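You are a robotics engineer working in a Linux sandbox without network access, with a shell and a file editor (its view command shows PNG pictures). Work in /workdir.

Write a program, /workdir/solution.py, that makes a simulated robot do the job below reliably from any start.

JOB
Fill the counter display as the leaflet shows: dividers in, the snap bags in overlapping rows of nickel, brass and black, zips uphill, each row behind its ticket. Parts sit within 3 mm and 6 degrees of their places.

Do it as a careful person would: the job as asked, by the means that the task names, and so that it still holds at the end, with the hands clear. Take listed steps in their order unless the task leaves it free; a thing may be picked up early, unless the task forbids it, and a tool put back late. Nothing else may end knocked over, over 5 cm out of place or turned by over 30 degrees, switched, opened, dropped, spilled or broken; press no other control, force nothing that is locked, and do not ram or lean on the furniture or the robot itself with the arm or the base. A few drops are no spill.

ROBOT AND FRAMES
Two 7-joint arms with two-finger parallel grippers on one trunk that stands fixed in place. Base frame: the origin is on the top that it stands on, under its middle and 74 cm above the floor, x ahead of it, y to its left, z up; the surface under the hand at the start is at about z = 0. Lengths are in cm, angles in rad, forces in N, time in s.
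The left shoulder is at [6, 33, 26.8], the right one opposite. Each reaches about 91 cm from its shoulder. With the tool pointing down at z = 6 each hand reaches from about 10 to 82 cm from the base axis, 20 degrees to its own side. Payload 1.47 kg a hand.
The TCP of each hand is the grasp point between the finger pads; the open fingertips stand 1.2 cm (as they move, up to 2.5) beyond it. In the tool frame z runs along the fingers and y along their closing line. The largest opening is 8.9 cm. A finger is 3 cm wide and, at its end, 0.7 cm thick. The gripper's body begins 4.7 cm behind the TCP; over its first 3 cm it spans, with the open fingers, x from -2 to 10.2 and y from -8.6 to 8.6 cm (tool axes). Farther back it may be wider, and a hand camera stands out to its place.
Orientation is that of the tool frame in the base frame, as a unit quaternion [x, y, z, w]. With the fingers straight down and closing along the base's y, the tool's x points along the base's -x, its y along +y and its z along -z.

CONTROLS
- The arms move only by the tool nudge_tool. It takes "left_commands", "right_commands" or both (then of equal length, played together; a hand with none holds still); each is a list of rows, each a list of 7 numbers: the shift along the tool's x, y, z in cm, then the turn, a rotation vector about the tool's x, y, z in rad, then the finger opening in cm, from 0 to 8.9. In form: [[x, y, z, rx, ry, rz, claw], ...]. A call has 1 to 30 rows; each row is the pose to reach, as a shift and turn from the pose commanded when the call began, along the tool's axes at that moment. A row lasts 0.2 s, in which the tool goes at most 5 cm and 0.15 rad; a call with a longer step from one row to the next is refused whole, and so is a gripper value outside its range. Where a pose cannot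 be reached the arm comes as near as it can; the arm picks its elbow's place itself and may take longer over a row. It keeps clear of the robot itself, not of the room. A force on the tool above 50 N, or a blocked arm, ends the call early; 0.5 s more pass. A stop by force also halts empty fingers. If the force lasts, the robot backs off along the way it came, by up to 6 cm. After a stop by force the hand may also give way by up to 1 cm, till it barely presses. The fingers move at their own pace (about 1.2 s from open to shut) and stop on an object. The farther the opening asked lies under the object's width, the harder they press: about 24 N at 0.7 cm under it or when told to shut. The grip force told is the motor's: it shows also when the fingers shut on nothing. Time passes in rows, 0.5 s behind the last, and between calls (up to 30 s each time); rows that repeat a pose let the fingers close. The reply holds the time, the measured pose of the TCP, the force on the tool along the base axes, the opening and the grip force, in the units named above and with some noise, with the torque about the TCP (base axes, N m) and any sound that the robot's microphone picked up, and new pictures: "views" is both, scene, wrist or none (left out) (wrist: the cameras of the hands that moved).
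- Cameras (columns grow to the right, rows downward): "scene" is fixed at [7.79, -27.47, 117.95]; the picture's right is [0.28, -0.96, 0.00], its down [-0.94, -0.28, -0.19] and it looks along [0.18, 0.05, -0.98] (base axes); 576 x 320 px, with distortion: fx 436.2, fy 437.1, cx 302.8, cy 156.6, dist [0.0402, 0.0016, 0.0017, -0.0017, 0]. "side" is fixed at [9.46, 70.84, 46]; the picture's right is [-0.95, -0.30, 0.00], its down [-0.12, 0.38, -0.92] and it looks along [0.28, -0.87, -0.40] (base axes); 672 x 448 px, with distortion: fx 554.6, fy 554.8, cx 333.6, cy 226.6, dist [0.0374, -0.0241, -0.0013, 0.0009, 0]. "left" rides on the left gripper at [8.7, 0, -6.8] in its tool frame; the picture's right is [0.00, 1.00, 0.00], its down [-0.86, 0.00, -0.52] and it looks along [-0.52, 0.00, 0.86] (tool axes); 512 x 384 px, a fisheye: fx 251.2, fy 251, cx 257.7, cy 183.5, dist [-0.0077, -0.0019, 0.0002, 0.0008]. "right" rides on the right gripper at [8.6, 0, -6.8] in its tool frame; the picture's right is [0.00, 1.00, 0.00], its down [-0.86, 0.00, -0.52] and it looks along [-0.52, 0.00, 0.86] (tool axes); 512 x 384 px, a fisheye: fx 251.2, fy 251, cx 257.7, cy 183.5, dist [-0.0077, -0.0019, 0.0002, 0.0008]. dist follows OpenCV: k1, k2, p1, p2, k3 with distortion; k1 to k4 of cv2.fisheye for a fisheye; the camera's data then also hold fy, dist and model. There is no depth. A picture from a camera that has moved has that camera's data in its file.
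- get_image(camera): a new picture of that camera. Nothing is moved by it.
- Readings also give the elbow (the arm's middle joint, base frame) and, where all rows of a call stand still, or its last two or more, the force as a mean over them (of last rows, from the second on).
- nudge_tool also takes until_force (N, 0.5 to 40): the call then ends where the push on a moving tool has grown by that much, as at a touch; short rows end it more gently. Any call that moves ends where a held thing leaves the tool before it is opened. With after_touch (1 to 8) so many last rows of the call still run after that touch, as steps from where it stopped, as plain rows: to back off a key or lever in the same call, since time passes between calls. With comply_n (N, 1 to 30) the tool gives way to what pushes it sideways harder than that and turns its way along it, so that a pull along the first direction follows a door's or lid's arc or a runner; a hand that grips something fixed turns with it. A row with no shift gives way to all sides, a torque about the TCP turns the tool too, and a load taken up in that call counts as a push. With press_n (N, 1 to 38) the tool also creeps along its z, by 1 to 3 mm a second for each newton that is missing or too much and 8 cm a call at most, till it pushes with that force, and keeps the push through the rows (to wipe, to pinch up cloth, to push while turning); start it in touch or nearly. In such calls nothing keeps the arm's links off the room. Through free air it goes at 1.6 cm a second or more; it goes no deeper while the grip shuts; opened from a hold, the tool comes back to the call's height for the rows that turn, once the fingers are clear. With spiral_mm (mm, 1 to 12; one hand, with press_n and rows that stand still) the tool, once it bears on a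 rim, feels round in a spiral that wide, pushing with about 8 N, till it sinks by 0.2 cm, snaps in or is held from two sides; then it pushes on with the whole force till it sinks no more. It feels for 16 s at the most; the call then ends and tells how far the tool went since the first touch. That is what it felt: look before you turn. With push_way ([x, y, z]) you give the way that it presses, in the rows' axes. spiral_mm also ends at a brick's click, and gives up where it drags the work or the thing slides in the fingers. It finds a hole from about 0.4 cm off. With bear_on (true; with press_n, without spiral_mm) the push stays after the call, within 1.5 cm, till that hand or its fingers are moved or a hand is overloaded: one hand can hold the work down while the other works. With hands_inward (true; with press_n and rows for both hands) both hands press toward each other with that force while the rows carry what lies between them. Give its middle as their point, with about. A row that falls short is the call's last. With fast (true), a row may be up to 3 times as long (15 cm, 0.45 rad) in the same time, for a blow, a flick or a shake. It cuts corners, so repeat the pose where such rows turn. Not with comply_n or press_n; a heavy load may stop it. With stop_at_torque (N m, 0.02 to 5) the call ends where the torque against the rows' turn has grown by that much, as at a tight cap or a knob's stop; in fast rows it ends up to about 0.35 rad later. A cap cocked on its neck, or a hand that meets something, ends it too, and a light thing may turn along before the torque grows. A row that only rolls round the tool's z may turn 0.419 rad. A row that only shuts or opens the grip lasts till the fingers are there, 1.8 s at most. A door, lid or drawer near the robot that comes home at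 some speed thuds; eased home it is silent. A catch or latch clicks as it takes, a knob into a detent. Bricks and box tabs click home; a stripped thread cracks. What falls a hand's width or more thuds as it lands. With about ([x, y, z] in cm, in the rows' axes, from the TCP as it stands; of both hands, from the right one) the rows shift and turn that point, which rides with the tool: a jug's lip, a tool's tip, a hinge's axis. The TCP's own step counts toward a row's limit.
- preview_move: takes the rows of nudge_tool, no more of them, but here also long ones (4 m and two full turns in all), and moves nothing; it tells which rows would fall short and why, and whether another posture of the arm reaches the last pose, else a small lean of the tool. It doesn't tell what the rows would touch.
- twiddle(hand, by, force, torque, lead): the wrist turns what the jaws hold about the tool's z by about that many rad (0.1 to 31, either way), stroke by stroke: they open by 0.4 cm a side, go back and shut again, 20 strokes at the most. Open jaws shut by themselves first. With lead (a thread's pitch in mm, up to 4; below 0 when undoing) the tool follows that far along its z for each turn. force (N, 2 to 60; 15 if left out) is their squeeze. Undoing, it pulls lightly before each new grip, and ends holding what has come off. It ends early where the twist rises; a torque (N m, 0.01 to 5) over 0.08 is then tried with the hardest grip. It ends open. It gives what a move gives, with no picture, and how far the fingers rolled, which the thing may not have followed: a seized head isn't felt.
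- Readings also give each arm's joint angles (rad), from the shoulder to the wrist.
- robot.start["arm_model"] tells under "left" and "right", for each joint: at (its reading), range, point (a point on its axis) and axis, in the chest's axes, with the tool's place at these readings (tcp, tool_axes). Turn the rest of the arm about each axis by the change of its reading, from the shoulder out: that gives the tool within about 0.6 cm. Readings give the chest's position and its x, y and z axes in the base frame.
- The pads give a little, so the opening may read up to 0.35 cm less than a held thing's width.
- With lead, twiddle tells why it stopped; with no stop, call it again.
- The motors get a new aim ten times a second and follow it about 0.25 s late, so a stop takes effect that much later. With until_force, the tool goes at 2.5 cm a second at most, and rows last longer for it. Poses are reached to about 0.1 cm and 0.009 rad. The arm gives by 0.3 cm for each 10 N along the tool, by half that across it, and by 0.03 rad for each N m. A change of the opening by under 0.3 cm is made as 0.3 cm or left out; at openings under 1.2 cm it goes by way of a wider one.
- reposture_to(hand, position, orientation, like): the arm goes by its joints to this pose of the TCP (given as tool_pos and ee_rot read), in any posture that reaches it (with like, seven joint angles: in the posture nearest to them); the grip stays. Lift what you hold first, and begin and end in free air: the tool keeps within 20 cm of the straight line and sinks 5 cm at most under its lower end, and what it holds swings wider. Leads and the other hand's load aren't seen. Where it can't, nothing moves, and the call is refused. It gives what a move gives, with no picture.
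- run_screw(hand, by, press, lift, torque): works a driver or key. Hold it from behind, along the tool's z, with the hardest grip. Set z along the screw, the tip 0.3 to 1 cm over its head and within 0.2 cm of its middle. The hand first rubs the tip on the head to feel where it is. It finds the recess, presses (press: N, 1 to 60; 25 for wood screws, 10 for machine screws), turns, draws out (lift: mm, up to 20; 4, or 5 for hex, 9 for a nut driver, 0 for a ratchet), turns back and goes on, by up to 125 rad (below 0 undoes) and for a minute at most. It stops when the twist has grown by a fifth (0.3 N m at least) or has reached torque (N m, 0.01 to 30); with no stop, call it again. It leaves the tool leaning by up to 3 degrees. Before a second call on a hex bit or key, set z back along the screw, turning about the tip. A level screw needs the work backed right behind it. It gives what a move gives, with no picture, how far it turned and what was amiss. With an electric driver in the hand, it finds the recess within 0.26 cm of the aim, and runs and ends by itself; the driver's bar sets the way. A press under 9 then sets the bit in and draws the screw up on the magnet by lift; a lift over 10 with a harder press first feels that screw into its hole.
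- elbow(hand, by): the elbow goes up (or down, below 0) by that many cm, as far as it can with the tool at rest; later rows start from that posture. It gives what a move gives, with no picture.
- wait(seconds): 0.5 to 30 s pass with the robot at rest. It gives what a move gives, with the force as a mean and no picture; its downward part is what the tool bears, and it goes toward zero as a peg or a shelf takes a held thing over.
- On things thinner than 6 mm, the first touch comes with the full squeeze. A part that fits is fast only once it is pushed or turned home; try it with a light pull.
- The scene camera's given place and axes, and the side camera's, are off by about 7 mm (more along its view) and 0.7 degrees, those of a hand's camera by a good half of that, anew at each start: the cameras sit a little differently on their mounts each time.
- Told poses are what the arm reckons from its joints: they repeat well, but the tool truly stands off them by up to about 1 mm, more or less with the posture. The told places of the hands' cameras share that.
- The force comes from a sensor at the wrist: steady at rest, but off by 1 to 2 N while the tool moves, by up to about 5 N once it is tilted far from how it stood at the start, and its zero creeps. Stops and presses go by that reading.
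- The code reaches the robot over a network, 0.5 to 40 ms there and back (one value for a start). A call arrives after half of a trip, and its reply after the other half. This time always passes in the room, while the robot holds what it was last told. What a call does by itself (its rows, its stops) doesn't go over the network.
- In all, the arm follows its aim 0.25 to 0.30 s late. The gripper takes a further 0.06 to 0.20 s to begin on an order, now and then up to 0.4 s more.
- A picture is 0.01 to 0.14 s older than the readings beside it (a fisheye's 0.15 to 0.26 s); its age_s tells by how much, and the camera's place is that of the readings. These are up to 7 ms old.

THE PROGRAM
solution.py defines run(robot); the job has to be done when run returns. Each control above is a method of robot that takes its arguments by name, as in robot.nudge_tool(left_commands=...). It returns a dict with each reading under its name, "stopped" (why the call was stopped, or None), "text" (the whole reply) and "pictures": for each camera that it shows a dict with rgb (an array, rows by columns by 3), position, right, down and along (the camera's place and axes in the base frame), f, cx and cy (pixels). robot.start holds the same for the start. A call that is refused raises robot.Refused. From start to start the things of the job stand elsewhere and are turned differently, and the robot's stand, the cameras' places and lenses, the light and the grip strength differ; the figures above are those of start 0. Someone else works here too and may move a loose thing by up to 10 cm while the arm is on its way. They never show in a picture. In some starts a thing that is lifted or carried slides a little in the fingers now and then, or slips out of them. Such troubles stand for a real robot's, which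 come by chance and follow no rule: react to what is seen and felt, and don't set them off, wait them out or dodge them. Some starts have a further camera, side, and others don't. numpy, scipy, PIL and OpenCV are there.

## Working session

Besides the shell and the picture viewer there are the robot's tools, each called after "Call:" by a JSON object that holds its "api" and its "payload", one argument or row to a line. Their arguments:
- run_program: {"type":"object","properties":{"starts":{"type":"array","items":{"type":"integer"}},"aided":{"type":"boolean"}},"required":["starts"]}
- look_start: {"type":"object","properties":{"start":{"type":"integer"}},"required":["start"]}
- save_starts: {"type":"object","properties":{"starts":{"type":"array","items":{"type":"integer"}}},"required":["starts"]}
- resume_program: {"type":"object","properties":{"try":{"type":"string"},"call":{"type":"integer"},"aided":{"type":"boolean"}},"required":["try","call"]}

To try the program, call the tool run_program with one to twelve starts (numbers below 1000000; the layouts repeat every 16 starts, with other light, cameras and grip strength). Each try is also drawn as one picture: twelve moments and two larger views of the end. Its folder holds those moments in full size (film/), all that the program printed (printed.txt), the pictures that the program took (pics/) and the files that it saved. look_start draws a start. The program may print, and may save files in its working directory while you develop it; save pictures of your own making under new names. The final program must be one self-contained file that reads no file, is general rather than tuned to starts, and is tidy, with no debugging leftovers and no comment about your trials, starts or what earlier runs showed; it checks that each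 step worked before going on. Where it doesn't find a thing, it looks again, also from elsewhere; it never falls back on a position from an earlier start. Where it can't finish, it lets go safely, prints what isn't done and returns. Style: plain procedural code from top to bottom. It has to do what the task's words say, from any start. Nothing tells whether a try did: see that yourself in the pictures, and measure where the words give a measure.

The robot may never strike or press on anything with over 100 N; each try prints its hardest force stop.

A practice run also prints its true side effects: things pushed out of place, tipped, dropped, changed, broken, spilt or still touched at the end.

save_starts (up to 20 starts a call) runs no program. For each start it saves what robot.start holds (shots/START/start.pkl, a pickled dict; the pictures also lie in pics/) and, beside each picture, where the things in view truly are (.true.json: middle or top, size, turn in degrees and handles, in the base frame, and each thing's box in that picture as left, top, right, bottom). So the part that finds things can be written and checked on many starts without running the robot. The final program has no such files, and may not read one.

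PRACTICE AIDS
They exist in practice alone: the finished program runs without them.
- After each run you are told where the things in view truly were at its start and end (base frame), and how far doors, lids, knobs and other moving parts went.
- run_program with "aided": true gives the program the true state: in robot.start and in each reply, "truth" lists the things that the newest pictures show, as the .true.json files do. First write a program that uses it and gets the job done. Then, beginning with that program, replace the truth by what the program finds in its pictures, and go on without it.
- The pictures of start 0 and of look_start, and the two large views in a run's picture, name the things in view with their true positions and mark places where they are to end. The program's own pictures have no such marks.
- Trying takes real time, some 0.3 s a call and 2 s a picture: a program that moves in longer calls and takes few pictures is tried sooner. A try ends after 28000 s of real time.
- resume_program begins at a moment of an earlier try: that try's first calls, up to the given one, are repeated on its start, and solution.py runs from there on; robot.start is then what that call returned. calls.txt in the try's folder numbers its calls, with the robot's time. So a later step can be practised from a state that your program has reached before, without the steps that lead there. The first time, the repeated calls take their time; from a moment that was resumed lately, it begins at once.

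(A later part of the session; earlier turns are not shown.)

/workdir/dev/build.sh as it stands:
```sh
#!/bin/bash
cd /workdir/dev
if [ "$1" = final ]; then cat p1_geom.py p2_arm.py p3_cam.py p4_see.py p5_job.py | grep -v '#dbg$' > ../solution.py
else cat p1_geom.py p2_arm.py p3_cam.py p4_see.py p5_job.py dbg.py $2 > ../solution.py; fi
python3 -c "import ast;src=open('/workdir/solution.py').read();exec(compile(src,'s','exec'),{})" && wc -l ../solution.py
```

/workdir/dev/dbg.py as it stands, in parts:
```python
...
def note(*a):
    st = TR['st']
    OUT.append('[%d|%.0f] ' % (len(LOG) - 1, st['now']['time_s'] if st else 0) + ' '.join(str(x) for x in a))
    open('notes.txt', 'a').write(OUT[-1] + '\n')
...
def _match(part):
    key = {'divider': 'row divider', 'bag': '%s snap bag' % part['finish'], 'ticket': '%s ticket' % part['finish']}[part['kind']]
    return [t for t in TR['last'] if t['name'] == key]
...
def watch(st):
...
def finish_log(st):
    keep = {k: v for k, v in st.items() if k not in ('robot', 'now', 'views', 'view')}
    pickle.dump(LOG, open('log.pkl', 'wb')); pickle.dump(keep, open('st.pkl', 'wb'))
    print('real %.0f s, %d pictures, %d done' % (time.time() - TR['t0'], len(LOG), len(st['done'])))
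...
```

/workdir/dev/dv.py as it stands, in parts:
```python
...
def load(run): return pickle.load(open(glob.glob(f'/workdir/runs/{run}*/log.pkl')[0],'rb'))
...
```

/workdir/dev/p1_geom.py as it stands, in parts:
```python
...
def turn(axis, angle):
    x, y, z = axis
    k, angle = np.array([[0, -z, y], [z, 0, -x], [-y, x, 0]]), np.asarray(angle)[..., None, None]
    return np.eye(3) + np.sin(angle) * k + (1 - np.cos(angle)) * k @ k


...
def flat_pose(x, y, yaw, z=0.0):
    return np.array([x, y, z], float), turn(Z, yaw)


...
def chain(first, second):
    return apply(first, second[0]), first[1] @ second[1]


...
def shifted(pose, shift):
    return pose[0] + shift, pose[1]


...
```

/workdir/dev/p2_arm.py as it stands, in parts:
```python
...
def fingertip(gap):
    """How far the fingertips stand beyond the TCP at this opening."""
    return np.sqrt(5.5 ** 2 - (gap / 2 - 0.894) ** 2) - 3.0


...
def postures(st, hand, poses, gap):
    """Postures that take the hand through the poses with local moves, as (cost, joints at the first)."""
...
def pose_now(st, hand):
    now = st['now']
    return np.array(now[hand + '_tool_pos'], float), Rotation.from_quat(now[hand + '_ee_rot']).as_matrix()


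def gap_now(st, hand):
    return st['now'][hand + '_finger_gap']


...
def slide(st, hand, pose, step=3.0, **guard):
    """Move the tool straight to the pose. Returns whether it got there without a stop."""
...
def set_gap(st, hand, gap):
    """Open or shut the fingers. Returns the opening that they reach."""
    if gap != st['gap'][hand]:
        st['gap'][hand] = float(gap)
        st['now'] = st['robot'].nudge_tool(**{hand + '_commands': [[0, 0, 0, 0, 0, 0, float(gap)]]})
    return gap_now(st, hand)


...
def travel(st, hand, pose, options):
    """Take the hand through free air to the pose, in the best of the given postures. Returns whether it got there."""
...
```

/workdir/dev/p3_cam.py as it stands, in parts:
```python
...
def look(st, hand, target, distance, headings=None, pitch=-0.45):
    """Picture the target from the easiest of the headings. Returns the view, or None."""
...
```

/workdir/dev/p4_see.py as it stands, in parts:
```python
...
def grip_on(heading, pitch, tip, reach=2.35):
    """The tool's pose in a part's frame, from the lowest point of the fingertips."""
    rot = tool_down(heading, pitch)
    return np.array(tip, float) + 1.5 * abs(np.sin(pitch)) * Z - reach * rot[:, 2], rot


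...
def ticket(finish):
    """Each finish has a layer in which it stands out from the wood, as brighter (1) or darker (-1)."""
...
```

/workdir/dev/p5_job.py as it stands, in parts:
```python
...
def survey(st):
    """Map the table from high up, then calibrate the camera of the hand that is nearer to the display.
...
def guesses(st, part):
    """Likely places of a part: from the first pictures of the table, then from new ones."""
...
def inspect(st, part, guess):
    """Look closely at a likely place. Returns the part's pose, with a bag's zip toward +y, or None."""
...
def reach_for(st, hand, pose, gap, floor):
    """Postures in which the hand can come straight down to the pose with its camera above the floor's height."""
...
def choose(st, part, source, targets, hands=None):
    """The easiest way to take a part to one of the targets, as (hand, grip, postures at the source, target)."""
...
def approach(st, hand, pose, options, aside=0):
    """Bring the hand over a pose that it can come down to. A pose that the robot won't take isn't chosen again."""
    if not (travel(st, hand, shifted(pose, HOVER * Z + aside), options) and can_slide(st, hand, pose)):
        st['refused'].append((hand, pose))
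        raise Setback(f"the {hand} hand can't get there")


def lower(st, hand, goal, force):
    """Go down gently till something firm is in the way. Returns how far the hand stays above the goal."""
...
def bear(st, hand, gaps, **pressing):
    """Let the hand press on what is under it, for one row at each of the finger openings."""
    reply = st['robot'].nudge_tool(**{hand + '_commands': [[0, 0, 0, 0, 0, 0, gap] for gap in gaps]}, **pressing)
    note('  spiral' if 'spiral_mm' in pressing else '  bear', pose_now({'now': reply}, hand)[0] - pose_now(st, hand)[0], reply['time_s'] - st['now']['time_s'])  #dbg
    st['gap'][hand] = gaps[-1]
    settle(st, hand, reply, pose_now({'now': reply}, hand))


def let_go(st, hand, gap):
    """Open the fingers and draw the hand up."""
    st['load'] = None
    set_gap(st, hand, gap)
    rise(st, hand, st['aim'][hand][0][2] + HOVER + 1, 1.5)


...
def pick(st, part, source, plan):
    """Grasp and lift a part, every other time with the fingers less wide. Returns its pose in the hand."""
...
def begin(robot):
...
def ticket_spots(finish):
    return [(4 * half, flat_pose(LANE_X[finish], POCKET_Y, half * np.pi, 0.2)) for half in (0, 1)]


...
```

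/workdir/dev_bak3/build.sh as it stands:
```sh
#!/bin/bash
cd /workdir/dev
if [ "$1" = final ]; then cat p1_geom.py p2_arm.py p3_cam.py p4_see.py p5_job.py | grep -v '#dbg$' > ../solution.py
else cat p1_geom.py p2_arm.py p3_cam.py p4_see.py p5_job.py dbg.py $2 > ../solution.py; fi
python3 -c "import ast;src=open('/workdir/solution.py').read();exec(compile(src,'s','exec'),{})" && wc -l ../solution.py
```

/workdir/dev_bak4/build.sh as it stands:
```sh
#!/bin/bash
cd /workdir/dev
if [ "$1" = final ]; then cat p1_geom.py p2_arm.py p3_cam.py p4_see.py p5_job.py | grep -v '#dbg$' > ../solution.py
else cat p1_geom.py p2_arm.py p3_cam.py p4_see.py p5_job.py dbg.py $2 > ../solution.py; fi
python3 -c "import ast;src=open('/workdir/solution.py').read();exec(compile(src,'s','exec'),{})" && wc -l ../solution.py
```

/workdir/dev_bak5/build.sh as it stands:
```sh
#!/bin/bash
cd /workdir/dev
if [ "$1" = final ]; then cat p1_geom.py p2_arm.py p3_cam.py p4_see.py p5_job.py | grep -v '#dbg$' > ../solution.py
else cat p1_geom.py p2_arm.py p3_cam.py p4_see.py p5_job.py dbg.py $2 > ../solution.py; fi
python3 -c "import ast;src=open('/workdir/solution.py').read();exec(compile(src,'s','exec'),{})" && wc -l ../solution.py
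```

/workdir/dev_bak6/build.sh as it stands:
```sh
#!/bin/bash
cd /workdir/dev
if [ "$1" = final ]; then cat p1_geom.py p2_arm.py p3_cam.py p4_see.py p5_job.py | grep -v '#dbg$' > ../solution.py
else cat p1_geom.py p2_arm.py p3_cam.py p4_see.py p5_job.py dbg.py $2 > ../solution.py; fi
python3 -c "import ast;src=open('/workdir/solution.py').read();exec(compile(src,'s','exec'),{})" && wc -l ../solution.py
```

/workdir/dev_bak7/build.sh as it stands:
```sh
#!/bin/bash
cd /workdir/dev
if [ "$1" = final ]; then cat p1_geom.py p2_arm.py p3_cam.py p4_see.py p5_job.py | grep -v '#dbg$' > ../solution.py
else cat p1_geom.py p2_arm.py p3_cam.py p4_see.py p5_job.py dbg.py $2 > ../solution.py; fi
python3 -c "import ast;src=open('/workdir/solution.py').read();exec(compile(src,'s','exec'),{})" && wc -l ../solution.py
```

```bash
cd /workdir; cat dev/rec.sh; for s in 116 133 134 137; do echo == $s; grep -E "DROP|fallen|pinch|bear|drag|hand-over|RECOVERED|GAVE|SETBACK|STOP" runs/035_start$s/notes.txt | cut -c1-190 | head -70; done
```

```text
#!/bin/bash
for d in /workdir/runs/$1*; do echo "== $d"; grep -E "DROP|SETBACK|RECOV|GAVE|fallen \[|drag \[|pinch|hand-over|insert failed|STOP rep|stands" $d/notes.txt | sed -E 's/ +/ /g; s/ up \[[^]]*\]//; s/SETBACK the //; s/([0-9]\.[0-9]{2})[0-9]+/\1/g; s/^\[([0-9]+)\|[0-9]+\]/\1/' | cut -c1-${2:-120}; done
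== 116
[8|51] DROP divider 0.0 2.0620413914947613 1 4
[8|55] SETBACK the divider slipped out of the fingers
[12|69]   fallen [ 37.91 -43.49   0.61] up [-0.99 -0.15 -0.01] normal [-0.01  0.00  1.00] [([37.0, -43.7, 0.6], 12.0, 90), ([44.5, -45.7, 2.7], 10.0, 0)]
[12|84]   drag [-0.77 -1.85  0.00] [-0.03  0.01  0.00] [-0.3, 0.0, 0.9]
[12|86]   dragged [-0.69 -1.83 -0.09] [0.3, 0.8, 4.2]
[16|102]   fallen [ 37.11 -45.18   0.48] up [-0.98 -0.16  0.11] normal [0.11 0.00 0.99] [([36.2, -45.4, 0.4], -1.0, 86), ([44.6, -45.7, 2.7], 10.0, 0)]
[16|117]   drag [ 0.00 -7.00  0.00] [-0.03  0.07  0.03] [-0.2, -0.1, 0.6]
[16|123]   dragged [ 0.05 -7.04  0.01] [0.3, 1.9, 6.0]
[20|137]   fallen [ 37.36 -52.33   0.35] up [-0.98 -0.14  0.10] normal [0.10 0.01 0.99] [([36.4, -52.4, 0.4], -1.0, 86), ([44.6, -45.7, 2.7], 10.0, 0)]
[24|184]   bear [ 0.19 -0.06  0.00] 3.0
[24|187]   pinched 0.57 2.76 10.6 [1.2, 1.0, 5.6]
[24|205]   hand-over True True 0.31 [1.9, 1.2, -0.9] [([32.1, 0.6, 16.6], -90.0, 46), ([44.6, -45.7, 2.7], 10.0, 0)]
[27|232] RECOVERED divider 3
[30|259] SETBACK the divider doesn't sit straight in the fingers
[34|282]   fallen [ 44.65 -45.74   2.19] up [0.01 0.00 1.00] normal [ 0.99  0.17 -0.01] [([23.4, -20.4, 2.9], 180.0, 0), ([44.6, -45.6, 2.7], 10.0, 0)]
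[41|344] DROP brass ticket 0.0 1.5002944035566568 3 6
[41|348] SETBACK the brass ticket slipped out of the fingers
[45|364]   fallen [ 33.50 -36.32   3.06] up [-0.01  0.00  1.00] normal [1.00 0.05 0.01] [([33.5, -36.3, 3.4], -86.0, 0)]
[48|391] STOP nudge_tool stopped in row 2 (right hand): it sank and bears again, or is held from two sides; the commanded pose is now the measured one
[49|406] RECOVERED brass ticket 1
[52|427] DROP black ticket 0.25 0.5002526826424932 1 4
[52|430] SETBACK the black ticket slipped out of the fingers
[56|447]   fallen [ 29.75 -39.67   0.22] up [-0.99 -0.01 -0.12] normal [-0.12  0.01  0.99] [([29.7, -39.7, 0.3], -89.0, 98)]
[56|459]   drag [-4.95 -4.95  0.00] [0.01 0.00 0.32] [0.1, -0.2, 1.0]
[56|464]   dragged [-4.76 -4.83 -0.27] [3.1, 2.5, 7.0]
[60|480]   fallen [ 29.07 -40.35   0.19] up [-1.00 -0.01 -0.10] normal [-0.10 -0.02  1.00] [([29.1, -40.4, 0.3], -89.0, 96)]
[60|492]   drag [-4.95 -4.95  0.00] [ 0.04 -0.01  0.29] [-0.7, 0.2, 1.0]
[60|497]   dragged [-4.87 -4.90 -0.28] [2.2, 1.2, 4.1]
[64|513]   fallen [ 28.84 -40.53   0.06] up [-1.00 -0.00 -0.07] normal [-0.07 -0.01  1.00] [([28.8, -40.6, 0.1], -89.0, 90)]
[64|526]   drag [-4.95 -4.95  0.00] [ 0.03  0.01 -0.08] [0.3, -0.2, 1.0]
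[64|531]   dragged [-4.90 -4.86 -0.10] [0.9, 0.2, 4.7]
[68|547]   fallen [ 24.24 -45.14  -0.07] up [-1.00 -0.02  0.01] normal [ 0.01 -0.02  1.00] [([24.3, -45.2, 0.1], -88.0, 90)]
[68|560]   bear [0.05 0.03 0.54] 3.2000000000000455
[68|564]   pinch missed 0.22 5.51 [1.3, -0.3, 4.3]
[68|567] SETBACK the fingers missed the black ticket
[72|581]   fallen [ 24.23 -45.04  -0.03] up [-1.00 -0.02  0.02] normal [ 0.02 -0.01  1.00] [([24.3, -45.2, 0.1], -89.0, 90)]
[72|595]   drag [ 3.54 -3.54  0.00] [-0.02  0.03 -0.07] [0.5, -0.1, 0.8]
[72|599]   dragged [ 3.52 -3.48 -0.11] [-1.3, 0.1, 4.5]
[76|614]   fallen [ 27.57 -48.31  -0.11] up [-1.00 -0.01 -0.00] normal [-0.00 -0.02  1.00] [([27.6, -48.4, 0.1], -89.0, 90)]
[76|627] STOP nudge_tool stopped in row 10 (right hand): the held thing left the tool; the commanded pose is now the measured one
[76|627]   bear [0.08 0.06 0.48] 4.2000000000000455
[76|632]   pinch missed 0.27 5.67 [0.3, 0.1, 1.7]
[76|634] SETBACK the fingers missed the black ticket
[80|651]   fallen [ 27.67 -48.67  -0.02] up [-1.00 -0.01  0.01] normal [ 0.01 -0.00  1.00] [([27.6, -48.7, 0.1], -89.0, 90)]
[80|666]   drag [-5.00  0.00  0.00] [ 0.02  0.02 -0.10] [0.2, -0.2, 0.6]
[80|670]   dragged [-4.80  0.01 -0.10] [2.1, -0.8, 6.8]
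[80|671] GAVE UP no black ticket can be found and brought to its place
[83|694] DROP nickel ticket 0.0 2.0341264455837567 1 4
[83|697] SETBACK the nickel ticket slipped out of the fingers
[87|715]   fallen [ 28.30 -53.38   0.20] up [-1.00  0.04 -0.02] normal [-0.02 -0.00  1.00] [([28.3, -53.4, 0.1], -92.0, 90)]
[87|730]   bear [ 0.14 -0.03  0.30] 3.0
[87|732]   pinch missed 0.61 5.51 [2.0, 0.4, 5.5]
[87|736] SETBACK the fingers missed the nickel ticket
[91|752]   fallen [ 28.33 -53.26   0.16] up [-1.00  0.05  0.01] normal [ 0.01 -0.03  1.00] [([28.3, -53.2, 0.1], -92.0, 90)]
[91|767]   drag [-3.54 -3.54  0.00] [ 0.04 -0.02 -0.04] [0.2, -0.3, 0.9]
[91|771]   dragged [-3.43 -3.49 -0.04] [1.2, 1.3, 6.0]
[95|788]   fallen [ 25.07 -56.53   0.26] up [-1.00  0.05  0.03] normal [ 0.03 -0.04  1.00] [([25.0, -56.5, 0.1], -92.0, 90)]
[95|803]   bear [-0.03 -0.19  0.55] 3.199999999999932
[95|806]   pinch missed 0.26 5.56 [1.2, 0.5, 5.4]
[95|809] SETBACK the fingers missed the nickel ticket
[99|824]   fallen [ 25.01 -56.66   0.20] up [-1.00  0.06  0.02] normal [ 0.01 -0.04  1.00] [([24.9, -56.6, 0.1], -93.0, 90)]
[99|838]   drag [2.47 2.47 0.00] [ 0.06 -0.00 -0.01] [0.1, -0.2, 0.9]
[99|842]   dragged [ 2.51  2.42 -0.05] [-0.8, -1.9, 5.6]
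[103|860]   fallen [ 27.34 -54.34   0.23] up [-1.00  0.06 -0.00] normal [-0.01 -0.05  1.00] [([27.3, -54.3, 0.1], -93.0, 90)]
[103|874]   bear [ 0.00 -0.05  0.56] 3.199999999999932
[103|877]   pinch missed 0.23 5.56 [1.0, -0.3, 5.3]
[103|881] SETBACK the fingers missed the nickel ticket
[107|897]   fallen [ 27.32 -54.35   0.16] up [-1.00  0.06 -0.01] normal [-0.01 -0.05  1.00] [([27.3, -54.3, 0.1], -93.0, 90)]
[107|912]   drag [-3.54 -3.54  0.00] [ 0.03 -0.03 -0.01] [0.2, -0.4, 0.7]
[107|916]   dragged [-3.38 -3.53 -0.06] [1.3, 1.3, 6.0]
== 133
[8|57] DROP divider 0.25 0.71727699326593 1 4
[8|60] SETBACK the divider slipped out of the fingers
[12|76]   fallen [ 40.23 -38.63   3.20] up [-0.69 -0.26  0.68] normal [0.70 0.02 0.72] [([39.9, -45.4, 2.7], 2.0, 7), ([39.6, -38.9, 3.9], 0.0, 44)]
[13|86] SETBACK the divider is no longer where it was
[17|101]   fallen [ 40.18 -38.54   3.20] up [-0.70 -0.27  0.66] normal [ 0.69 -0.01  0.73] [([39.9, -45.4, 2.7], 2.0, 7), ([39.6, -38.9, 3.9], 0.0, 44)]
[17|117]   drag [ 0.77 -1.85  0.00] [ 0.02 -0.01  0.20] [-0.2, 0.6, 1.1]
[17|119]   dragged [ 0.83 -1.82  0.18] [-0.8, 0.9, 5.3]
[21|134]   fallen [ 41.30 -40.53   2.92] up [-0.97 -0.10  0.23] normal [ 0.24 -0.06  0.97] [([39.7, -45.4, 2.7], 3.0, 5), ([40.4, -40.7, 3.3], -15.0, 74)]
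[21|149]   drag [7.00 0.00 0.00] [0.05 0.00 0.51] [-0.3, 0.1, 1.3]
[21|154]   dragged [ 6.99 -0.09 -1.10] [-1.6, -0.7, 4.8]
[25|170]   fallen [ 48.16 -39.87   1.88] up [-0.75 -0.65 -0.10] normal [ 0.03 -0.18  0.98] [([39.6, -45.5, 2.7], 3.0, 6), ([47.5, -40.6, 1.8], -90.0, 98)]
[25|185]   drag [ 2.68 -6.47  0.00] [-0.03  0.02  0.12] [-0.5, 0.0, 1.7]
[25|191]   dragged [ 2.74 -6.43 -0.85] [-0.6, 1.0, 4.6]
[29|208]   fallen [ 50.61 -45.44   1.02] up [-0.76 -0.65  0.02] normal [ 0.08 -0.05  1.00] [([39.6, -45.5, 2.7], 3.0, 6), ([49.9, -46.1, 1.0], -50.0, 90)]
[29|224]   drag [ 2.68 -6.47  0.00] [ 0.03 -0.03  0.11] [-0.4, 0.0, 1.0]
[29|229]   dragged [ 2.80 -6.46 -0.83] [-0.4, 2.0, 6.0]
[33|244]   fallen [ 53.28 -50.82   0.12] up [-0.77 -0.64  0.03] normal [0.02 0.02 1.00] [([39.6, -45.5, 2.7], 3.0, 6), ([52.5, -51.4, 0.2], 40.0, 90)]
[37|290]   bear [ 0.02 -0.06  0.06] 3.099999999999966
[37|293]   pinched 0.47 2.81 13.7 [0.9, -0.6, 3.7]
[37|312]   hand-over True True 0.26 [0.1, -2.0, 1.2] [([39.6, -45.5, 2.7], 3.0, 6), ([32.2, 0.6, 16.5], -90.0, 45)]
[40|342] RECOVERED divider 6
[47|406] DROP brass ticket 0.25 0.69983502906928 2 5
[47|409] SETBACK the brass ticket slipped out of the fingers
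[51|426]   fallen [ 27.03 -35.77   0.44] up [-0.99 -0.06  0.10] normal [ 0.11 -0.17  0.98] [([26.8, -35.6, 0.1], -86.0, 90)]
[51|438]   drag [ 0.00 -7.00  0.00] [-0.00 -0.05 -0.35] [-0.2, 0.3, 1.2]
[51|444]   dragged [-0.03 -7.01 -0.37] [-0.1, 1.4, 5.1]
[55|459]   fallen [ 26.93 -41.55   0.07] up [-1.00 -0.09 -0.01] normal [-0.01 -0.03  1.00] [([26.9, -41.5, 0.1], -86.0, 90)]
[55|473]   bear [0.03 0.07 0.54] 3.1000000000000227
[55|476]   pinch missed 0.24 5.54 [0.0, 0.7, 5.8]
[55|480] SETBACK the fingers missed the brass ticket
[59|494]   fallen [ 27.00 -41.64   0.03] up [-1.00 -0.08  0.01] normal [ 0.01 -0.03  1.00] [([27.0, -41.6, 0.1], -86.0, 90)]
[59|508]   drag [2.47 2.47 0.00] [ 0.01 -0.06 -0.05] [-0.3, 0.1, 0.6]
[59|510]   dragged [ 2.37  2.37 -0.04] [-2.3, -0.7, 6.8]
[63|526]   fallen [ 29.06 -39.49   0.02] up [-1.00 -0.08 -0.02] normal [-0.02 -0.02  1.00] [([29.1, -39.5, 0.1], -86.0, 90)]
[63|541]   bear [ 0.15 -0.05  0.28] 3.0
[63|544]   pinch missed 0.63 5.54 [-0.3, -0.1, 5.5]
[63|548] SETBACK the fingers missed the brass ticket
[67|561]   fallen [ 29.05 -39.54   0.07] up [-1.00 -0.08 -0.04] normal [-0.04 -0.00  1.00] [([29.1, -39.5, 0.1], -86.0, 90)]
[67|575]   drag [-2.68 -6.47  0.00] [-0.04 -0.07 -0.05] [-0.4, 0.2, 0.6]
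[67|580]   dragged [-2.66 -6.48 -0.04] [-0.1, 1.5, 4.7]
[71|596]   fallen [ 26.80 -45.58   0.09] up [-1.00 -0.08 -0.04] normal [-0.04 -0.02  1.00] [([26.8, -45.5, 0.1], -86.0, 90)]
[71|611] STOP nudge_tool stopped in row 10 (right hand): the held thing left the tool; the commanded pose is now the measured one
[71|611]   bear [-0.04 -0.07  0.57] 3.599999999999909
[71|614]   pinch missed 0.25 5.48 [-0.3, 0.3, -0.1]
[71|617] SETBACK the fingers missed the brass ticket
[75|632]   fallen [ 26.80 -45.78  -0.00] up [-1.00 -0.09 -0.01] normal [-0.01 -0.02  1.00] [([26.8, -45.7, 0.1], -85.0, 90)]
[75|646]   drag [-3.54 -3.54  0.00] [ 0.07  0.02 -0.05] [-0.4, 0.3, 0.4]
[75|650]   dragged [-3.41 -3.52 -0.08] [1.0, 1.7, 7.0]
[75|651] GAVE UP no brass ticket can be found and brought to its place
[81|670]   fallen [ 33.37 -48.94   2.18] up [ 0.03 -0.02  1.00] normal [ 1.00 -0.00 -0.03] [([33.3, -48.9, 2.2], -91.0, 0)]
[83|688] DROP black ticket 0.0 1.8124384668300404 3 6
[83|692] SETBACK the black ticket slipped out of the fingers
[87|706]   fallen [ 29.76 -42.57   0.20] up [-0.99  0.15 -0.07] normal [-0.07  0.01  1.00] [([29.7, -42.5, 0.3], -99.0, 96)]
[87|718]   drag [-3.54  3.54  0.00] [-0.04 -0.01  0.32] [-0.6, 0.0, 0.5]
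[87|722]   dragged [-3.32  3.39  0.18] [1.5, -2.8, 7.0]
[91|737]   fallen [ 26.83 -39.53   0.19] up [-1.00  0.03 -0.09] normal [-0.09 -0.00  1.00] [([26.7, -39.5, 0.3], -92.0, 96)]
[91|749]   drag [-0.77 -1.85  0.00] [ 0.02 -0.05  0.16] [-0.1, 0.0, 1.4]
[91|751]   dragged [-0.67 -1.81 -0.08] [0.6, 1.9, 7.3]
[95|766]   fallen [ 26.43 -40.69   0.03] up [-1.00  0.02  0.02] normal [0.02 0.00 1.00] [([26.4, -40.7, 0.1], -91.0, 90)]
[95|781]   bear [0.19 0.02 0.28] 3.0
[95|784]   pinch missed 0.59 5.61 [1.4, 0.2, 4.5]
[95|788] SETBACK the fingers missed the black ticket
[99|801]   fallen [ 26.43 -40.68  -0.00] up [-1.00  0.02  0.03] normal [ 0.03 -0.00  1.00] [([26.4, -40.7, 0.1], -91.0, 90)]
[99|815]   drag [-2.00  0.00  0.00] [-0.01 -0.07 -0.05] [-0.3, -0.1, 0.5]
[99|817]   dragged [-1.72 -0.08 -0.06] [2.0, -0.1, 6.9]
[103|833]   fallen [ 24.80 -40.57  -0.03] up [-1.00  0.02  0.01] normal [ 0.01 -0.01  1.00] [([24.7, -40.6, 0.1], -92.0, 90)]
[103|848]   bear [ 0.09 -0.01  0.52] 3.1000000000000227
[103|851]   pinch missed 0.26 5.54 [0.4, 0.8, 4.3]
[103|854] SETBACK the fingers missed the black ticket
[107|868]   fallen [ 24.79 -40.62   0.00] up [-1.00  0.02  0.03] normal [ 0.03 -0.00  1.00] [([24.8, -40.6, 0.1], -92.0, 90)]
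== 134
[8|56] DROP divider 0.0 2.8245350297556744 3 6
[8|60] SETBACK the divider slipped out of the fingers
[12|77]   fallen [ 38.46 -44.87   0.25] up [-1.00  0.08  0.04] normal [ 0.04 -0.00  1.00] [([42.6, -48.2, 2.7], -12.0, 0), ([37.5, -44.7, 0.2], -5.0, 90)]
[16|97]   fallen [ 38.42 -44.81   0.26] up [-1.00  0.08 -0.00] normal [-0.00 -0.00  1.00] [([42.6, -48.2, 2.7], -12.0, 0), ([37.5, -44.7, 0.2], -5.0, 90)]
[20|145]   bear [0.02 0.02 0.08] 3.1999999999999886
[20|148]   pinched 0.45 2.8 17.1 [1.1, 0.5, 5.2]
[20|167]   hand-over True True 0.28 [0.1, -0.4, 0.2] [([42.6, -48.2, 2.7], -12.0, 0), ([31.9, 0.6, 16.7], -90.0, 45)]
[23|201] RECOVERED divider 1
[37|318] DROP brass ticket 0.0 2.4399376115058464 3 6
[37|321] SETBACK the brass ticket slipped out of the fingers
[41|339]   fallen [ 28.47 -36.55   0.09] up [ 0.98 -0.17  0.00] normal [0.01 0.05 1.00] [([28.4, -36.5, 0.1], 80.0, 90)]
[45|356]   fallen [ 28.50 -36.58   0.07] up [ 0.98 -0.18  0.02] normal [-0.03 -0.02  1.00] [([28.4, -36.5, 0.1], 80.0, 90)]
[45|370]   bear [ 0.11 -0.02  0.56] 3.2000000000000455
[45|374]   pinch missed 0.22 5.52 [0.8, 0.5, 4.2]
[45|377] SETBACK the fingers missed the brass ticket
[49|393]   fallen [ 28.53 -36.58   0.02] up [ 0.98 -0.18  0.01] normal [-0.02 -0.02  1.00] [([28.4, -36.5, 0.1], 80.0, 90)]
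[49|407]   drag [-4.62 -1.91  0.00] [ 0.01  0.04 -0.05] [0.7, 0.1, 0.9]
[49|410]   dragged [-4.46 -1.92 -0.09] [2.7, 1.0, 8.0]
[53|426]   fallen [ 24.32 -38.42   0.01] up [ 0.98 -0.19 -0.00] normal [-0.00 -0.01  1.00] [([24.3, -38.4, 0.1], 80.0, 90)]
[53|440]   bear [ 0.07 -0.02  0.57] 3.5
[53|444]   pinch missed 0.23 5.48 [1.0, 0.7, 5.2]
[53|448] SETBACK the fingers missed the brass ticket
[57|464]   fallen [ 24.33 -38.44   0.03] up [ 0.98 -0.19  0.01] normal [-0.01 -0.03  1.00] [([24.3, -38.4, 0.1], 79.0, 90)]
[57|479]   drag [ 4.62 -1.91  0.00] [-0.01  0.01 -0.05] [0.6, 0.5, 1.2]
[57|483]   dragged [ 4.59 -1.92 -0.05] [-1.1, 0.1, 4.3]
[61|499]   fallen [ 28.66 -40.33   0.03] up [ 0.98 -0.19  0.04] normal [-0.05 -0.01  1.00] [([28.6, -40.3, 0.1], 79.0, 90)]
[61|512] STOP nudge_tool stopped in row 9 (right hand): the held thing left the tool; the commanded pose is now the measured one
[61|512]   bear [ 0.12 -0.01  0.69] 2.800000000000068
[61|515]   pinch missed 0.22 5.44 [0.6, 0.3, 0.0]
[61|518] SETBACK the fingers missed the brass ticket
[65|533]   fallen [ 28.69 -40.34   0.01] up [ 0.98 -0.18  0.03] normal [-0.03 -0.01  1.00] [([28.6, -40.3, 0.1], 79.0, 90)]
[65|548]   drag [-4.62 -1.91  0.00] [-0.03 -0.00 -0.03] [0.5, 0.7, 1.4]
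[65|552]   dragged [-4.52 -1.84 -0.06] [2.1, 1.0, 5.3]
[69|568]   fallen [ 24.68 -42.06   0.09] up [ 0.98 -0.19  0.02] normal [-0.03 -0.01  1.00] [([24.6, -42.0, 0.1], 79.0, 90)]
[69|582]   bear [ 0.13 -0.02  0.43] 3.0
[69|585]   pinch missed 0.36 5.52 [1.4, -0.4, 4.5]
[69|588] SETBACK the fingers missed the brass ticket
[69|588] GAVE UP no brass ticket can be found and brought to its place
[72|610] DROP black ticket 0.0 2.053692383422977 1 4
[72|613] SETBACK the black ticket slipped out of the fingers
[76|627]   fallen [ 28.20 -51.68   0.28] up [-0.85 -0.53 -0.03] normal [-0.06  0.03  1.00] [([28.2, -51.6, 0.3], 122.0, 93)]
[80|645]   fallen [ 28.24 -51.68   0.22] up [-0.84 -0.53 -0.05] normal [-0.06  0.00  1.00] [([28.2, -51.6, 0.3], 122.0, 93)]
[80|658]   drag [-4.95 -4.95  0.00] [0.03 0.04 0.29] [0.5, 0.6, 0.9]
[80|664]   dragged [-4.79 -4.94 -0.22] [2.7, 3.0, 6.2]
[84|679]   fallen [ 27.91 -51.91   0.13] up [-0.85 -0.52 -0.06] normal [-0.06 -0.02  1.00] [([27.9, -51.9, 0.3], 122.0, 93)]
[84|693]   drag [-4.95 -4.95  0.00] [0.05 0.06 0.25] [0.4, 0.2, 1.1]
[84|698]   dragged [-4.73 -4.87 -0.22] [3.6, 2.9, 6.1]
[88|715]   fallen [ 27.23 -52.69   0.15] up [-0.85 -0.52 -0.06] normal [-0.06 -0.02  1.00] [([27.2, -52.6, 0.3], 122.0, 93)]
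[88|728]   drag [-4.95 -4.95  0.00] [0.02 0.03 0.22] [0.6, 0.6, 1.1]
[88|734]   dragged [-4.87 -4.99 -0.06] [1.4, 1.7, 5.7]
[92|750]   fallen [ 23.37 -56.40  -0.02] up [-0.92 -0.40  0.01] normal [0.01 0.00 1.00] [([23.4, -56.4, 0.1], 114.0, 90)]
[92|765]   bear [ 0.06 -0.03  0.16] 3.2000000000000455
[92|768]   pinched 0.40 6.0 13.2 [1.0, -1.2, 5.7]
[92|790]   hand-over True True 0.2 [0.7, 1.1, 0.1] [([32.0, 0.0, 15.9], 0.0, 45)]
[92|804] SETBACK the left hand can't get there
[96|842]   fallen [ 38.72 -26.60   1.92] up [0.36 0.92 0.17] normal [-0.37 -0.03  0.93] [([38.7, -26.6, 2.0], -25.0, 81)]
[96|861]   bear [-0.30 -0.13  0.28] 3.1000000000000227
[96|864]   pinch missed 1.27 5.6 [-3.0, 1.4, 4.1]
[96|868] SETBACK the fingers missed the black ticket
[100|890]   fallen [ 38.77 -26.64   1.90] up [0.36 0.92 0.17] normal [-0.37 -0.03  0.93] [([38.7, -26.6, 2.0], -25.0, 81)]
[100|910]   bear [-0.26 -0.10  0.30] 3.0
[100|912]   pinch missed 1.23 5.56 [-3.2, 1.1, 3.9]
[100|916] SETBACK the fingers missed the black ticket
[104|939]   fallen [ 38.78 -26.64   1.93] up [0.36 0.92 0.18] normal [-0.37 -0.03  0.93] [([38.7, -26.6, 2.0], -25.0, 81)]
[104|956]   bear [-0.33 -0.10  0.28] 3.099999999999909
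[104|959]   pinch missed 1.32 5.56 [-3.3, 1.6, 4.0]
[104|963] SETBACK the fingers missed the black ticket
[104|963] GAVE UP no black ticket can be found and brought to its place
[107|992] DROP nickel ticket 0.0 2.606678804992498 2 5
[107|995] SETBACK the nickel ticket slipped out of the fingers
== 137
[8|58] DROP divider 0.25 0.8279876863286483 2 6
[8|62] SETBACK the divider slipped out of the fingers
[12|79]   fallen [ 44.06 -37.53   3.88] up [ 0.12 -0.18  0.98] normal [-0.99 -0.07  0.11] [([40.9, -45.8, 2.7], 4.0, 0), ([44.2, -37.8, 4.5], 4.0, 13)]
[16|118] RECOVERED divider 1
[23|176] DROP brass ticket 0.0 1.2621237086722814 1 4
[23|180] SETBACK the brass ticket slipped out of the fingers
[27|197]   fallen [ 33.60 -37.75   3.73] up [-0.04  0.00  1.00] normal [ 1.00 -0.01  0.04] [([33.6, -37.7, 3.4], -90.0, 0)]
[30|221] STOP nudge_tool stopped in row 2 (right hand): it sank and bears again, or is held from two sides; the commanded pose is now the measured one
[31|236] RECOVERED brass ticket 1
[34|257] DROP black ticket 0.0 2.859212243174193 1 4
[34|261] SETBACK the black ticket slipped out of the fingers
[38|275]   fallen [ 29.39 -44.88  -0.06] up [-1.00  0.06  0.02] normal [0.02 0.02 1.00] [([29.4, -44.8, 0.1], -93.0, 90)]
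[42|293]   fallen [ 29.41 -44.80  -0.04] up [-1.00  0.06  0.01] normal [0.01 0.01 1.00] [([29.4, -44.8, 0.1], -93.0, 90)]
[42|305]   drag [-6.47 -2.68  0.00] [-0.01  0.00 -0.06] [-0.2, -0.4, 0.7]
[42|311]   dragged [-6.43 -2.63 -0.08] [1.1, 0.8, 4.3]
[46|327]   fallen [ 23.27 -47.38  -0.10] up [-1.00  0.05  0.01] normal [ 0.01 -0.00  1.00] [([23.3, -47.4, 0.1], -93.0, 90)]
[50|374]   bear [0.07 0.02 0.53] 3.1000000000000227
[50|378]   pinch missed 0.23 5.47 [-0.3, -0.7, 4.1]
[50|381] SETBACK the fingers missed the black ticket
[54|395]   fallen [ 23.26 -47.43  -0.03] up [-1.00  0.06  0.01] normal [ 0.01 -0.00  1.00] [([23.3, -47.4, 0.1], -93.0, 90)]
[54|411]   drag [ 4.95 -4.95  0.00] [-0.03 -0.05 -0.06] [-0.1, 0.4, 0.9]
[54|416]   dragged [ 5.00 -4.95 -0.06] [-1.8, 0.8, 4.7]
[58|432]   fallen [ 27.60 -51.81  -0.07] up [-1.00  0.05  0.01] normal [ 0.01 -0.00  1.00] [([27.6, -51.8, 0.1], -93.0, 90)]
[58|446]   bear [ 0.05 -0.02  0.57] 3.1999999999999886
[58|450]   pinch missed 0.22 5.41 [-0.3, -0.4, 5.5]
[58|453] SETBACK the fingers missed the black ticket
[62|469]   fallen [ 27.57 -51.88  -0.06] up [-1.00  0.06  0.00] normal [ 0.00 -0.00  1.00] [([27.6, -51.9, 0.1], -93.0, 90)]
[62|484]   drag [-4.62  1.91  0.00] [ 0.05 -0.00 -0.06] [-0.6, 0.1, 0.3]
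[62|488]   dragged [-4.50  1.77 -0.07] [1.2, -0.2, 6.3]
[66|506]   fallen [ 23.06 -50.22  -0.04] up [-1.00  0.06  0.01] normal [0.01 0.00 1.00] [([23.1, -50.2, 0.1], -93.0, 90)]
[66|520]   bear [ 0.10 -0.04  0.55] 3.199999999999932
[66|523]   pinch missed 0.21 5.51 [-0.1, 1.8, 6.0]
[66|527] SETBACK the fingers missed the black ticket
[70|541]   fallen [ 23.02 -50.23  -0.09] up [-1.00  0.06  0.03] normal [0.03 0.00 1.00] [([23.1, -50.2, 0.1], -93.0, 90)]
[70|556]   drag [5.00 0.00 0.00] [-0.00 -0.03 -0.05] [-0.4, 0.5, 0.1]
[70|559]   dragged [ 4.97 -0.06 -0.09] [-2.0, 0.4, 6.0]
[70|561] GAVE UP no black ticket can be found and brought to its place
[73|582] DROP nickel ticket 0.0 2.2361664524807785 2 5
[73|585] SETBACK the nickel ticket slipped out of the fingers
[77|600]   fallen [ 38.63 -49.98   1.34] up [ 0.86 -0.49  0.11] normal [-0.13 -0.01  0.99] [([38.6, -50.1, 1.3], -119.0, 78)]
[77|614]   drag [-0.77 -1.85  0.00] [ 0.04 -0.00  0.30] [-0.6, 0.2, 0.3]
[77|616]   dragged [-0.76 -1.86 -0.01] [-0.5, 0.3, 1.9]
[81|630]   fallen [ 38.11 -50.74   1.39] up [ 0.87 -0.47  0.16] normal [-0.17  0.04  0.99] [([38.0, -50.8, 1.2], -117.0, 79)]
[81|643]   drag [-1.41  1.41  0.00] [ 0.06 -0.03  0.12] [-0.5, 0.3, 0.1]
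[81|645]   dragged [-1.33  1.41 -0.25] [-0.9, -1.2, 3.4]
[85|660]   fallen [ 37.88 -50.52   1.32] up [ 0.91 -0.40  0.14] normal [-0.15  0.02  0.99] [([37.8, -50.6, 1.2], -113.0, 78)]
[85|673]   drag [-0.77  1.85  0.00] [-0.01 -0.01 -0.07] [-0.7, 0.2, -0.4]
[85|675]   dragged [-0.48  1.74 -0.89] [0.3, -2.2, 6.3]
[89|689]   fallen [ 37.26 -49.46   0.64] up [ 0.98 -0.18 -0.02] normal [ 0.01 -0.08  1.00] [([37.2, -49.3, 0.5], -101.0, 90)]
[89|703]   drag [ 0.00 -7.00  0.00] [ 0.05  0.04 -0.19] [-1.0, -0.1, -0.2]
[89|709]   dragged [ 0.03 -6.98 -0.23] [-0.7, 2.5, 6.7]
[93|723]   fallen [ 37.40 -56.27   0.60] up [ 0.99 -0.17  0.00] normal [-0.01 -0.07  1.00] [([37.4, -56.1, 0.5], -100.0, 90)]
[93|735]   pinched -0.00 5.98 11.1 [-0.9, -0.6, 3.6]
[93|752]   hand-over True True 0.24 [1.8, 3.0, -1.0] [([32.0, 0.2, 15.8], -1.0, 45)]
[96|798] RECOVERED nickel ticket 5
```

```bash
cd /workdir; cat > dev/x_pinch.py <<'E'
def run(robot):
    st = begin(robot); watch(st)
    try:
        survey(st)
        part = ticket('brass'); part['failures'] = 0
        targets = ticket_spots('brass')
        src = inspect(st, part, next(guesses(st, part)))
        plan = choose(st, part, src, targets); hand = plan[0]
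        pick(st, part, src, plan)
        here = st['aim'][hand]
        goal = (np.array([*PLACE, here[0][2]]), here[1])
        travel(st, hand, goal, postures(st, hand, [goal], 2))
        g2 = shifted(goal, -6.0 * Z); g2 = (g2[0], g2[1] @ turn(X, 0.4))
        slide(st, hand, g2, 1.0); let_go(st, hand, 3.0)
        def where():
            st['robot'].get_image(camera=hand)
            t = _match(part)[0]; note('truth', t['centre'], t['yaw'], t['tilt'], t.get('size'))
            return flat_pose(*t['centre'][:2], np.radians(t['yaw']), 0.0)
        for name, span, pitch, opening, deeper, ask, press in TRIES:
            look(st, hand, np.array([*PLACE, 0.0]), 20)
            pose = where()
            best = None
            for side in (-1, 1):
                heading = side * np.pi / 2 if span > 5 else (side + 1) * np.pi / 2
                at = chain(pose, grip_on(heading, pitch, (0, 0, -0.5), fingertip(span + opening)))
                o = reach_for(st, hand, at, span + 1.4, 5.6)
                if o and (best is None or o[0][0] < best[1][0][0]): best = at, o
            at, o = best
            set_gap(st, hand, span + opening)
            approach(st, hand, at, o)
            short = lower(st, hand, at, 4)
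            z0 = pose_now(st, hand)[0][2]; f0 = st['now'][hand + '_contact_force']
            if deeper: slide(st, hand, shifted(st['aim'][hand], -deeper * Z), 0.2)
            z1 = pose_now(st, hand)[0][2]; f1 = st['now'][hand + '_contact_force']; g1 = gap_now(st, hand)
            if press: bear(st, hand, [span + opening] * 5 + [span - ask] * 5, press_n=press)
            else: set_gap(st, hand, span - ask)
            z2 = pose_now(st, hand)[0][2]; f2 = st['now'][hand + '_contact_force']; g2 = gap_now(st, hand); gf = st['now'][hand + '_grip_force']
            here = st['aim'][hand]
            slide(st, hand, shifted(here, 2.0 * Z), 0.5)
            g3 = gap_now(st, hand)
            note('TRY', name, 'short %.2f' % short, 'z %.2f %.2f %.2f' % (z0, z1, z2), 'F', f0[2], f1[2], f2[2], 'gap', g1, g2, g3, 'grip', gf, 'tip z %.2f' % (z2 - fingertip(g2)))
            where()
            slide(st, hand, shifted(here, 0.6 * Z), 0.5)
            let_go(st, hand, span + 1.0)
    except Setback as reason: note('GAVE UP', reason)
    finally:
        finish_log(st)
PLACE = (42, -35)
TRIES = [('A', 6.0, 0, 0.7, 0.1, 0.35, 0), ('B', 6.0, 0, 0.7, 0.4, 0.35, 0), ('C', 6.0, 0, 0.7, 0, 0.35, 15), ('C2', 6.0, 0, 1.2, 0.3, 0.5, 0),
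         ('D', 3.66, 0, 0.8, 0.1, 0.35, 0), ('D2', 3.66, 0, 0.8, 0.4, 0.5, 0), ('E', 6.0, 0.3, 0.7, 0.1, 0.35, 0), ('E2', 6.0, -0.3, 0.7, 0.4, 0.35, 0),
         ('F', 6.0, 0, 0.7, 0.7, 0.5, 0), ('G', 6.0, 0, 0.7, 0.0, 0.15, 0)]
E
dev/build.sh dev x_pinch.py; python3 - <<'E'
import pickle,json,glob
for s in (5,6,9,12,14):
    T=json.load(open(glob.glob('/workdir/shots/%d/pics/*scene.true.json'%s)[0]))
    T=T['things'] if isinstance(T,dict) else T
    print(s,[(t['name'][:12],t['centre'][:2]) for t in T if t['centre'][1]<-10])
E
```

```text
1889 ../solution.py
5 [('counter disp', [33.0, -19.9]), ('nickel snap ', [17.0, -60.4]), ('brass snap b', [20.4, -40.4]), ('black snap b', [18.1, -50.8]), ('row divider', [40.1, -45.4]), ('row divider', [43.7, -45.3]), ('nickel ticke', [32.5, -57.6]), ('brass ticket', [33.2, -42.1]), ('black ticket', [32.8, -49.8]), ('counter disp', [60.7, -26.7])]
6 [('counter disp', [32.9, -18.0]), ('nickel snap ', [12.1, -11.5]), ('nickel snap ', [16.7, -58.6]), ('brass snap b', [17.5, -37.6]), ('black snap b', [17.0, -48.2]), ('row divider', [42.6, -48.2]), ('row divider', [46.1, -48.9]), ('nickel ticke', [32.4, -56.8]), ('brass ticket', [32.5, -41.2]), ('black ticket', [32.4, -49.0]), ('ticket rest', [32.4, -49.0])]
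9 [('counter disp', [33.8, -19.4]), ('nickel snap ', [20.6, -57.8]), ('brass snap b', [23.1, -39.5]), ('black snap b', [17.5, -48.1]), ('row divider', [40.9, -45.8]), ('row divider', [44.5, -45.5]), ('nickel ticke', [34.0, -55.1]), ('brass ticket', [33.1, -39.6]), ('black ticket', [33.5, -47.3]), ('counter disp', [60.5, -28.1])]
12 [('counter disp', [39.0, -17.7]), ('nickel snap ', [14.9, -10.9]), ('nickel snap ', [16.4, -59.0]), ('brass snap b', [19.0, -31.6]), ('black snap b', [23.6, -44.9]), ('row divider', [41.6, -49.3]), ('row divider', [45.2, -49.7]), ('nickel ticke', [33.5, -55.8]), ('brass ticket', [33.5, -40.2]), ('black ticket', [33.5, -48.0]), ('divider rest', [43.4, -49.5])]
14 [('counter disp', [29.9, -20.6]), ('nickel snap ', [24.1, -58.1]), ('brass snap b', [24.4, -40.1]), ('black snap b', [22.7, -49.0]), ('row divider', [41.4, -50.1]), ('row divider', [45.0, -50.2]), ('nickel ticke', [33.6, -55.6]), ('brass ticket', [34.9, -40.1]), ('black ticket', [34.3, -47.9]), ('white snap c', [27.8, -72.6])]
```

```bash
cd /workdir; sed -i 's/^PLACE = .*/PLACE = (49, 2)/' dev/x_pinch.py; dev/build.sh dev x_pinch.py
```

```text
1889 ../solution.py
```

Call:
{"api": "run_program", "payload": {
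  "starts": [133,21],
  "aided": true
}}

```text
start 133: the program crashed; ended at 198 s after 149 calls; force stops 0; side effects: none; picture: runs/036_start133/film.png
truly, at the start (base frame, cm): counter display middle [33.0, -19.9, 2.3], turned -89.0 degrees; nickel snap bag middle [16.9, -6.1, 0.9], turned 177.0 degrees; nickel snap bag middle [37.6, 9.1, 0.9], turned -104.0 degrees; nickel snap bag middle [17.0, -60.4, 0.9], turned 118.0 degrees; brass snap bag middle [10.6, 12.6, 0.9], turned -116.0 degrees; brass snap bag middle [36.9, -2.5, 0.9], turned -81.0 degrees; brass snap bag middle [20.4, -40.4, 0.9], turned -96.0 degrees; black snap bag middle [25.3, 11.5, 0.9], turned -88.0 degrees; black snap bag middle [24.8, 19.2, 0.9], turned -88.0 degrees; black snap bag middle [18.1, -50.8, 0.9], turned -73.0 degrees; row divider middle [40.1, -45.4, 2.7], turned 2.0 degrees; row divider middle [43.7, -45.3, 2.7], turned 2.0 degrees; nickel ticket middle [32.5, -57.6, 2.2], turned -93.0 degrees; brass ticket middle [33.2, -42.1, 2.2], turned -93.0 degrees; black ticket middle [32.8, -49.8, 2.2], turned -93.0 degrees; counter display leaflet middle [60.7, -26.7, 13.3], turned -83.0 degrees
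truly, at the end (base frame, cm): counter display middle [33.0, -19.9, 2.3], turned -89.0 degrees; nickel snap bag middle [16.9, -6.1, 0.9], turned 177.0 degrees; nickel snap bag middle [37.6, 9.1, 0.9], turned -104.0 degrees; nickel snap bag middle [17.0, -60.4, 0.9], turned 118.0 degrees; brass snap bag middle [10.6, 12.6, 0.9], turned -116.0 degrees; brass snap bag middle [36.9, -2.5, 0.9], turned -81.0 degrees; brass snap bag middle [20.4, -40.4, 0.9], turned -96.0 degrees; black snap bag middle [25.3, 11.5, 0.9], turned -88.0 degrees; black snap bag middle [24.8, 19.2, 0.9], turned -88.0 degrees; black snap bag middle [18.1, -50.8, 0.9], turned -73.0 degrees; row divider middle [40.1, -45.4, 2.7], turned 2.0 degrees; row divider middle [43.7, -45.3, 2.7], turned 2.0 degrees; nickel ticket middle [33.4, -57.6, 2.2], turned -90.0 degrees; brass ticket middle [49.8, 1.9, 0.1], turned -98.0 degrees; black ticket middle [33.2, -49.8, 2.2], turned -90.0 degrees; stock carton middle [37.0, 32.0, 3.0], turned -90.0 degrees
real 271 s, 16 pictures, 0 done
Traceback (most recent call last):
  File "solution.py", line 1866, in run
    at, o = best
    ^^^^^
TypeError: cannot unpack non-iterable NoneType object

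start 21: the program crashed; ended at 199 s after 150 calls; force stops 0; side effects: none; picture: runs/036_start21/film.png
truly, at the start (base frame, cm): counter display middle [33.0, -19.9, 2.3], turned -89.0 degrees; nickel snap bag middle [16.9, -6.1, 0.9], turned 177.0 degrees; nickel snap bag middle [37.6, 9.1, 0.9], turned -104.0 degrees; nickel snap bag middle [17.0, -60.4, 0.9], turned 118.0 degrees; brass snap bag middle [10.6, 12.6, 0.9], turned -116.0 degrees; brass snap bag middle [36.9, -2.5, 0.9], turned -81.0 degrees; brass snap bag middle [20.4, -40.4, 0.9], turned -96.0 degrees; black snap bag middle [25.3, 11.5, 0.9], turned -88.0 degrees; black snap bag middle [24.8, 19.2, 0.9], turned -88.0 degrees; black snap bag middle [18.1, -50.8, 0.9], turned -73.0 degrees; row divider middle [40.1, -45.4, 2.7], turned 2.0 degrees; row divider middle [43.7, -45.3, 2.7], turned 2.0 degrees; nickel ticket middle [32.5, -57.6, 2.2], turned -93.0 degrees; brass ticket middle [33.2, -42.1, 2.2], turned -93.0 degrees; black ticket middle [32.8, -49.8, 2.2], turned -93.0 degrees; counter display leaflet middle [60.7, -26.7, 13.3], turned -83.0 degrees
truly, at the end (base frame, cm): counter display middle [33.0, -19.9, 2.3], turned -89.0 degrees; nickel snap bag middle [16.9, -6.1, 0.9], turned 177.0 degrees; nickel snap bag middle [37.6, 9.1, 0.9], turned -104.0 degrees; nickel snap bag middle [17.0, -60.4, 0.9], turned 118.0 degrees; brass snap bag middle [10.6, 12.6, 0.9], turned -116.0 degrees; brass snap bag middle [36.9, -2.5, 0.9], turned -81.0 degrees; brass snap bag middle [20.4, -40.4, 0.9], turned -96.0 degrees; black snap bag middle [25.3, 11.5, 0.9], turned -88.0 degrees; black snap bag middle [24.8, 19.2, 0.9], turned -88.0 degrees; black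 snap bag middle [18.1, -50.8, 0.9], turned -73.0 degrees; row divider middle [40.1, -45.4, 2.7], turned 2.0 degrees; row divider middle [43.7, -45.3, 2.7], turned 2.0 degrees; nickel ticket middle [32.5, -57.6, 2.2], turned -93.0 degrees; brass ticket middle [49.9, 2.8, 0.1], turned -97.0 degrees; black ticket middle [32.8, -49.8, 2.2], turned -93.0 degrees; stock carton middle [37.0, 32.0, 3.0], turned -90.0 degrees
real 263 s, 16 pictures, 0 done
Traceback (most recent call last):
  File "solution.py", line 1866, in run
    at, o = best
    ^^^^^
TypeError: cannot unpack non-iterable NoneType object
```

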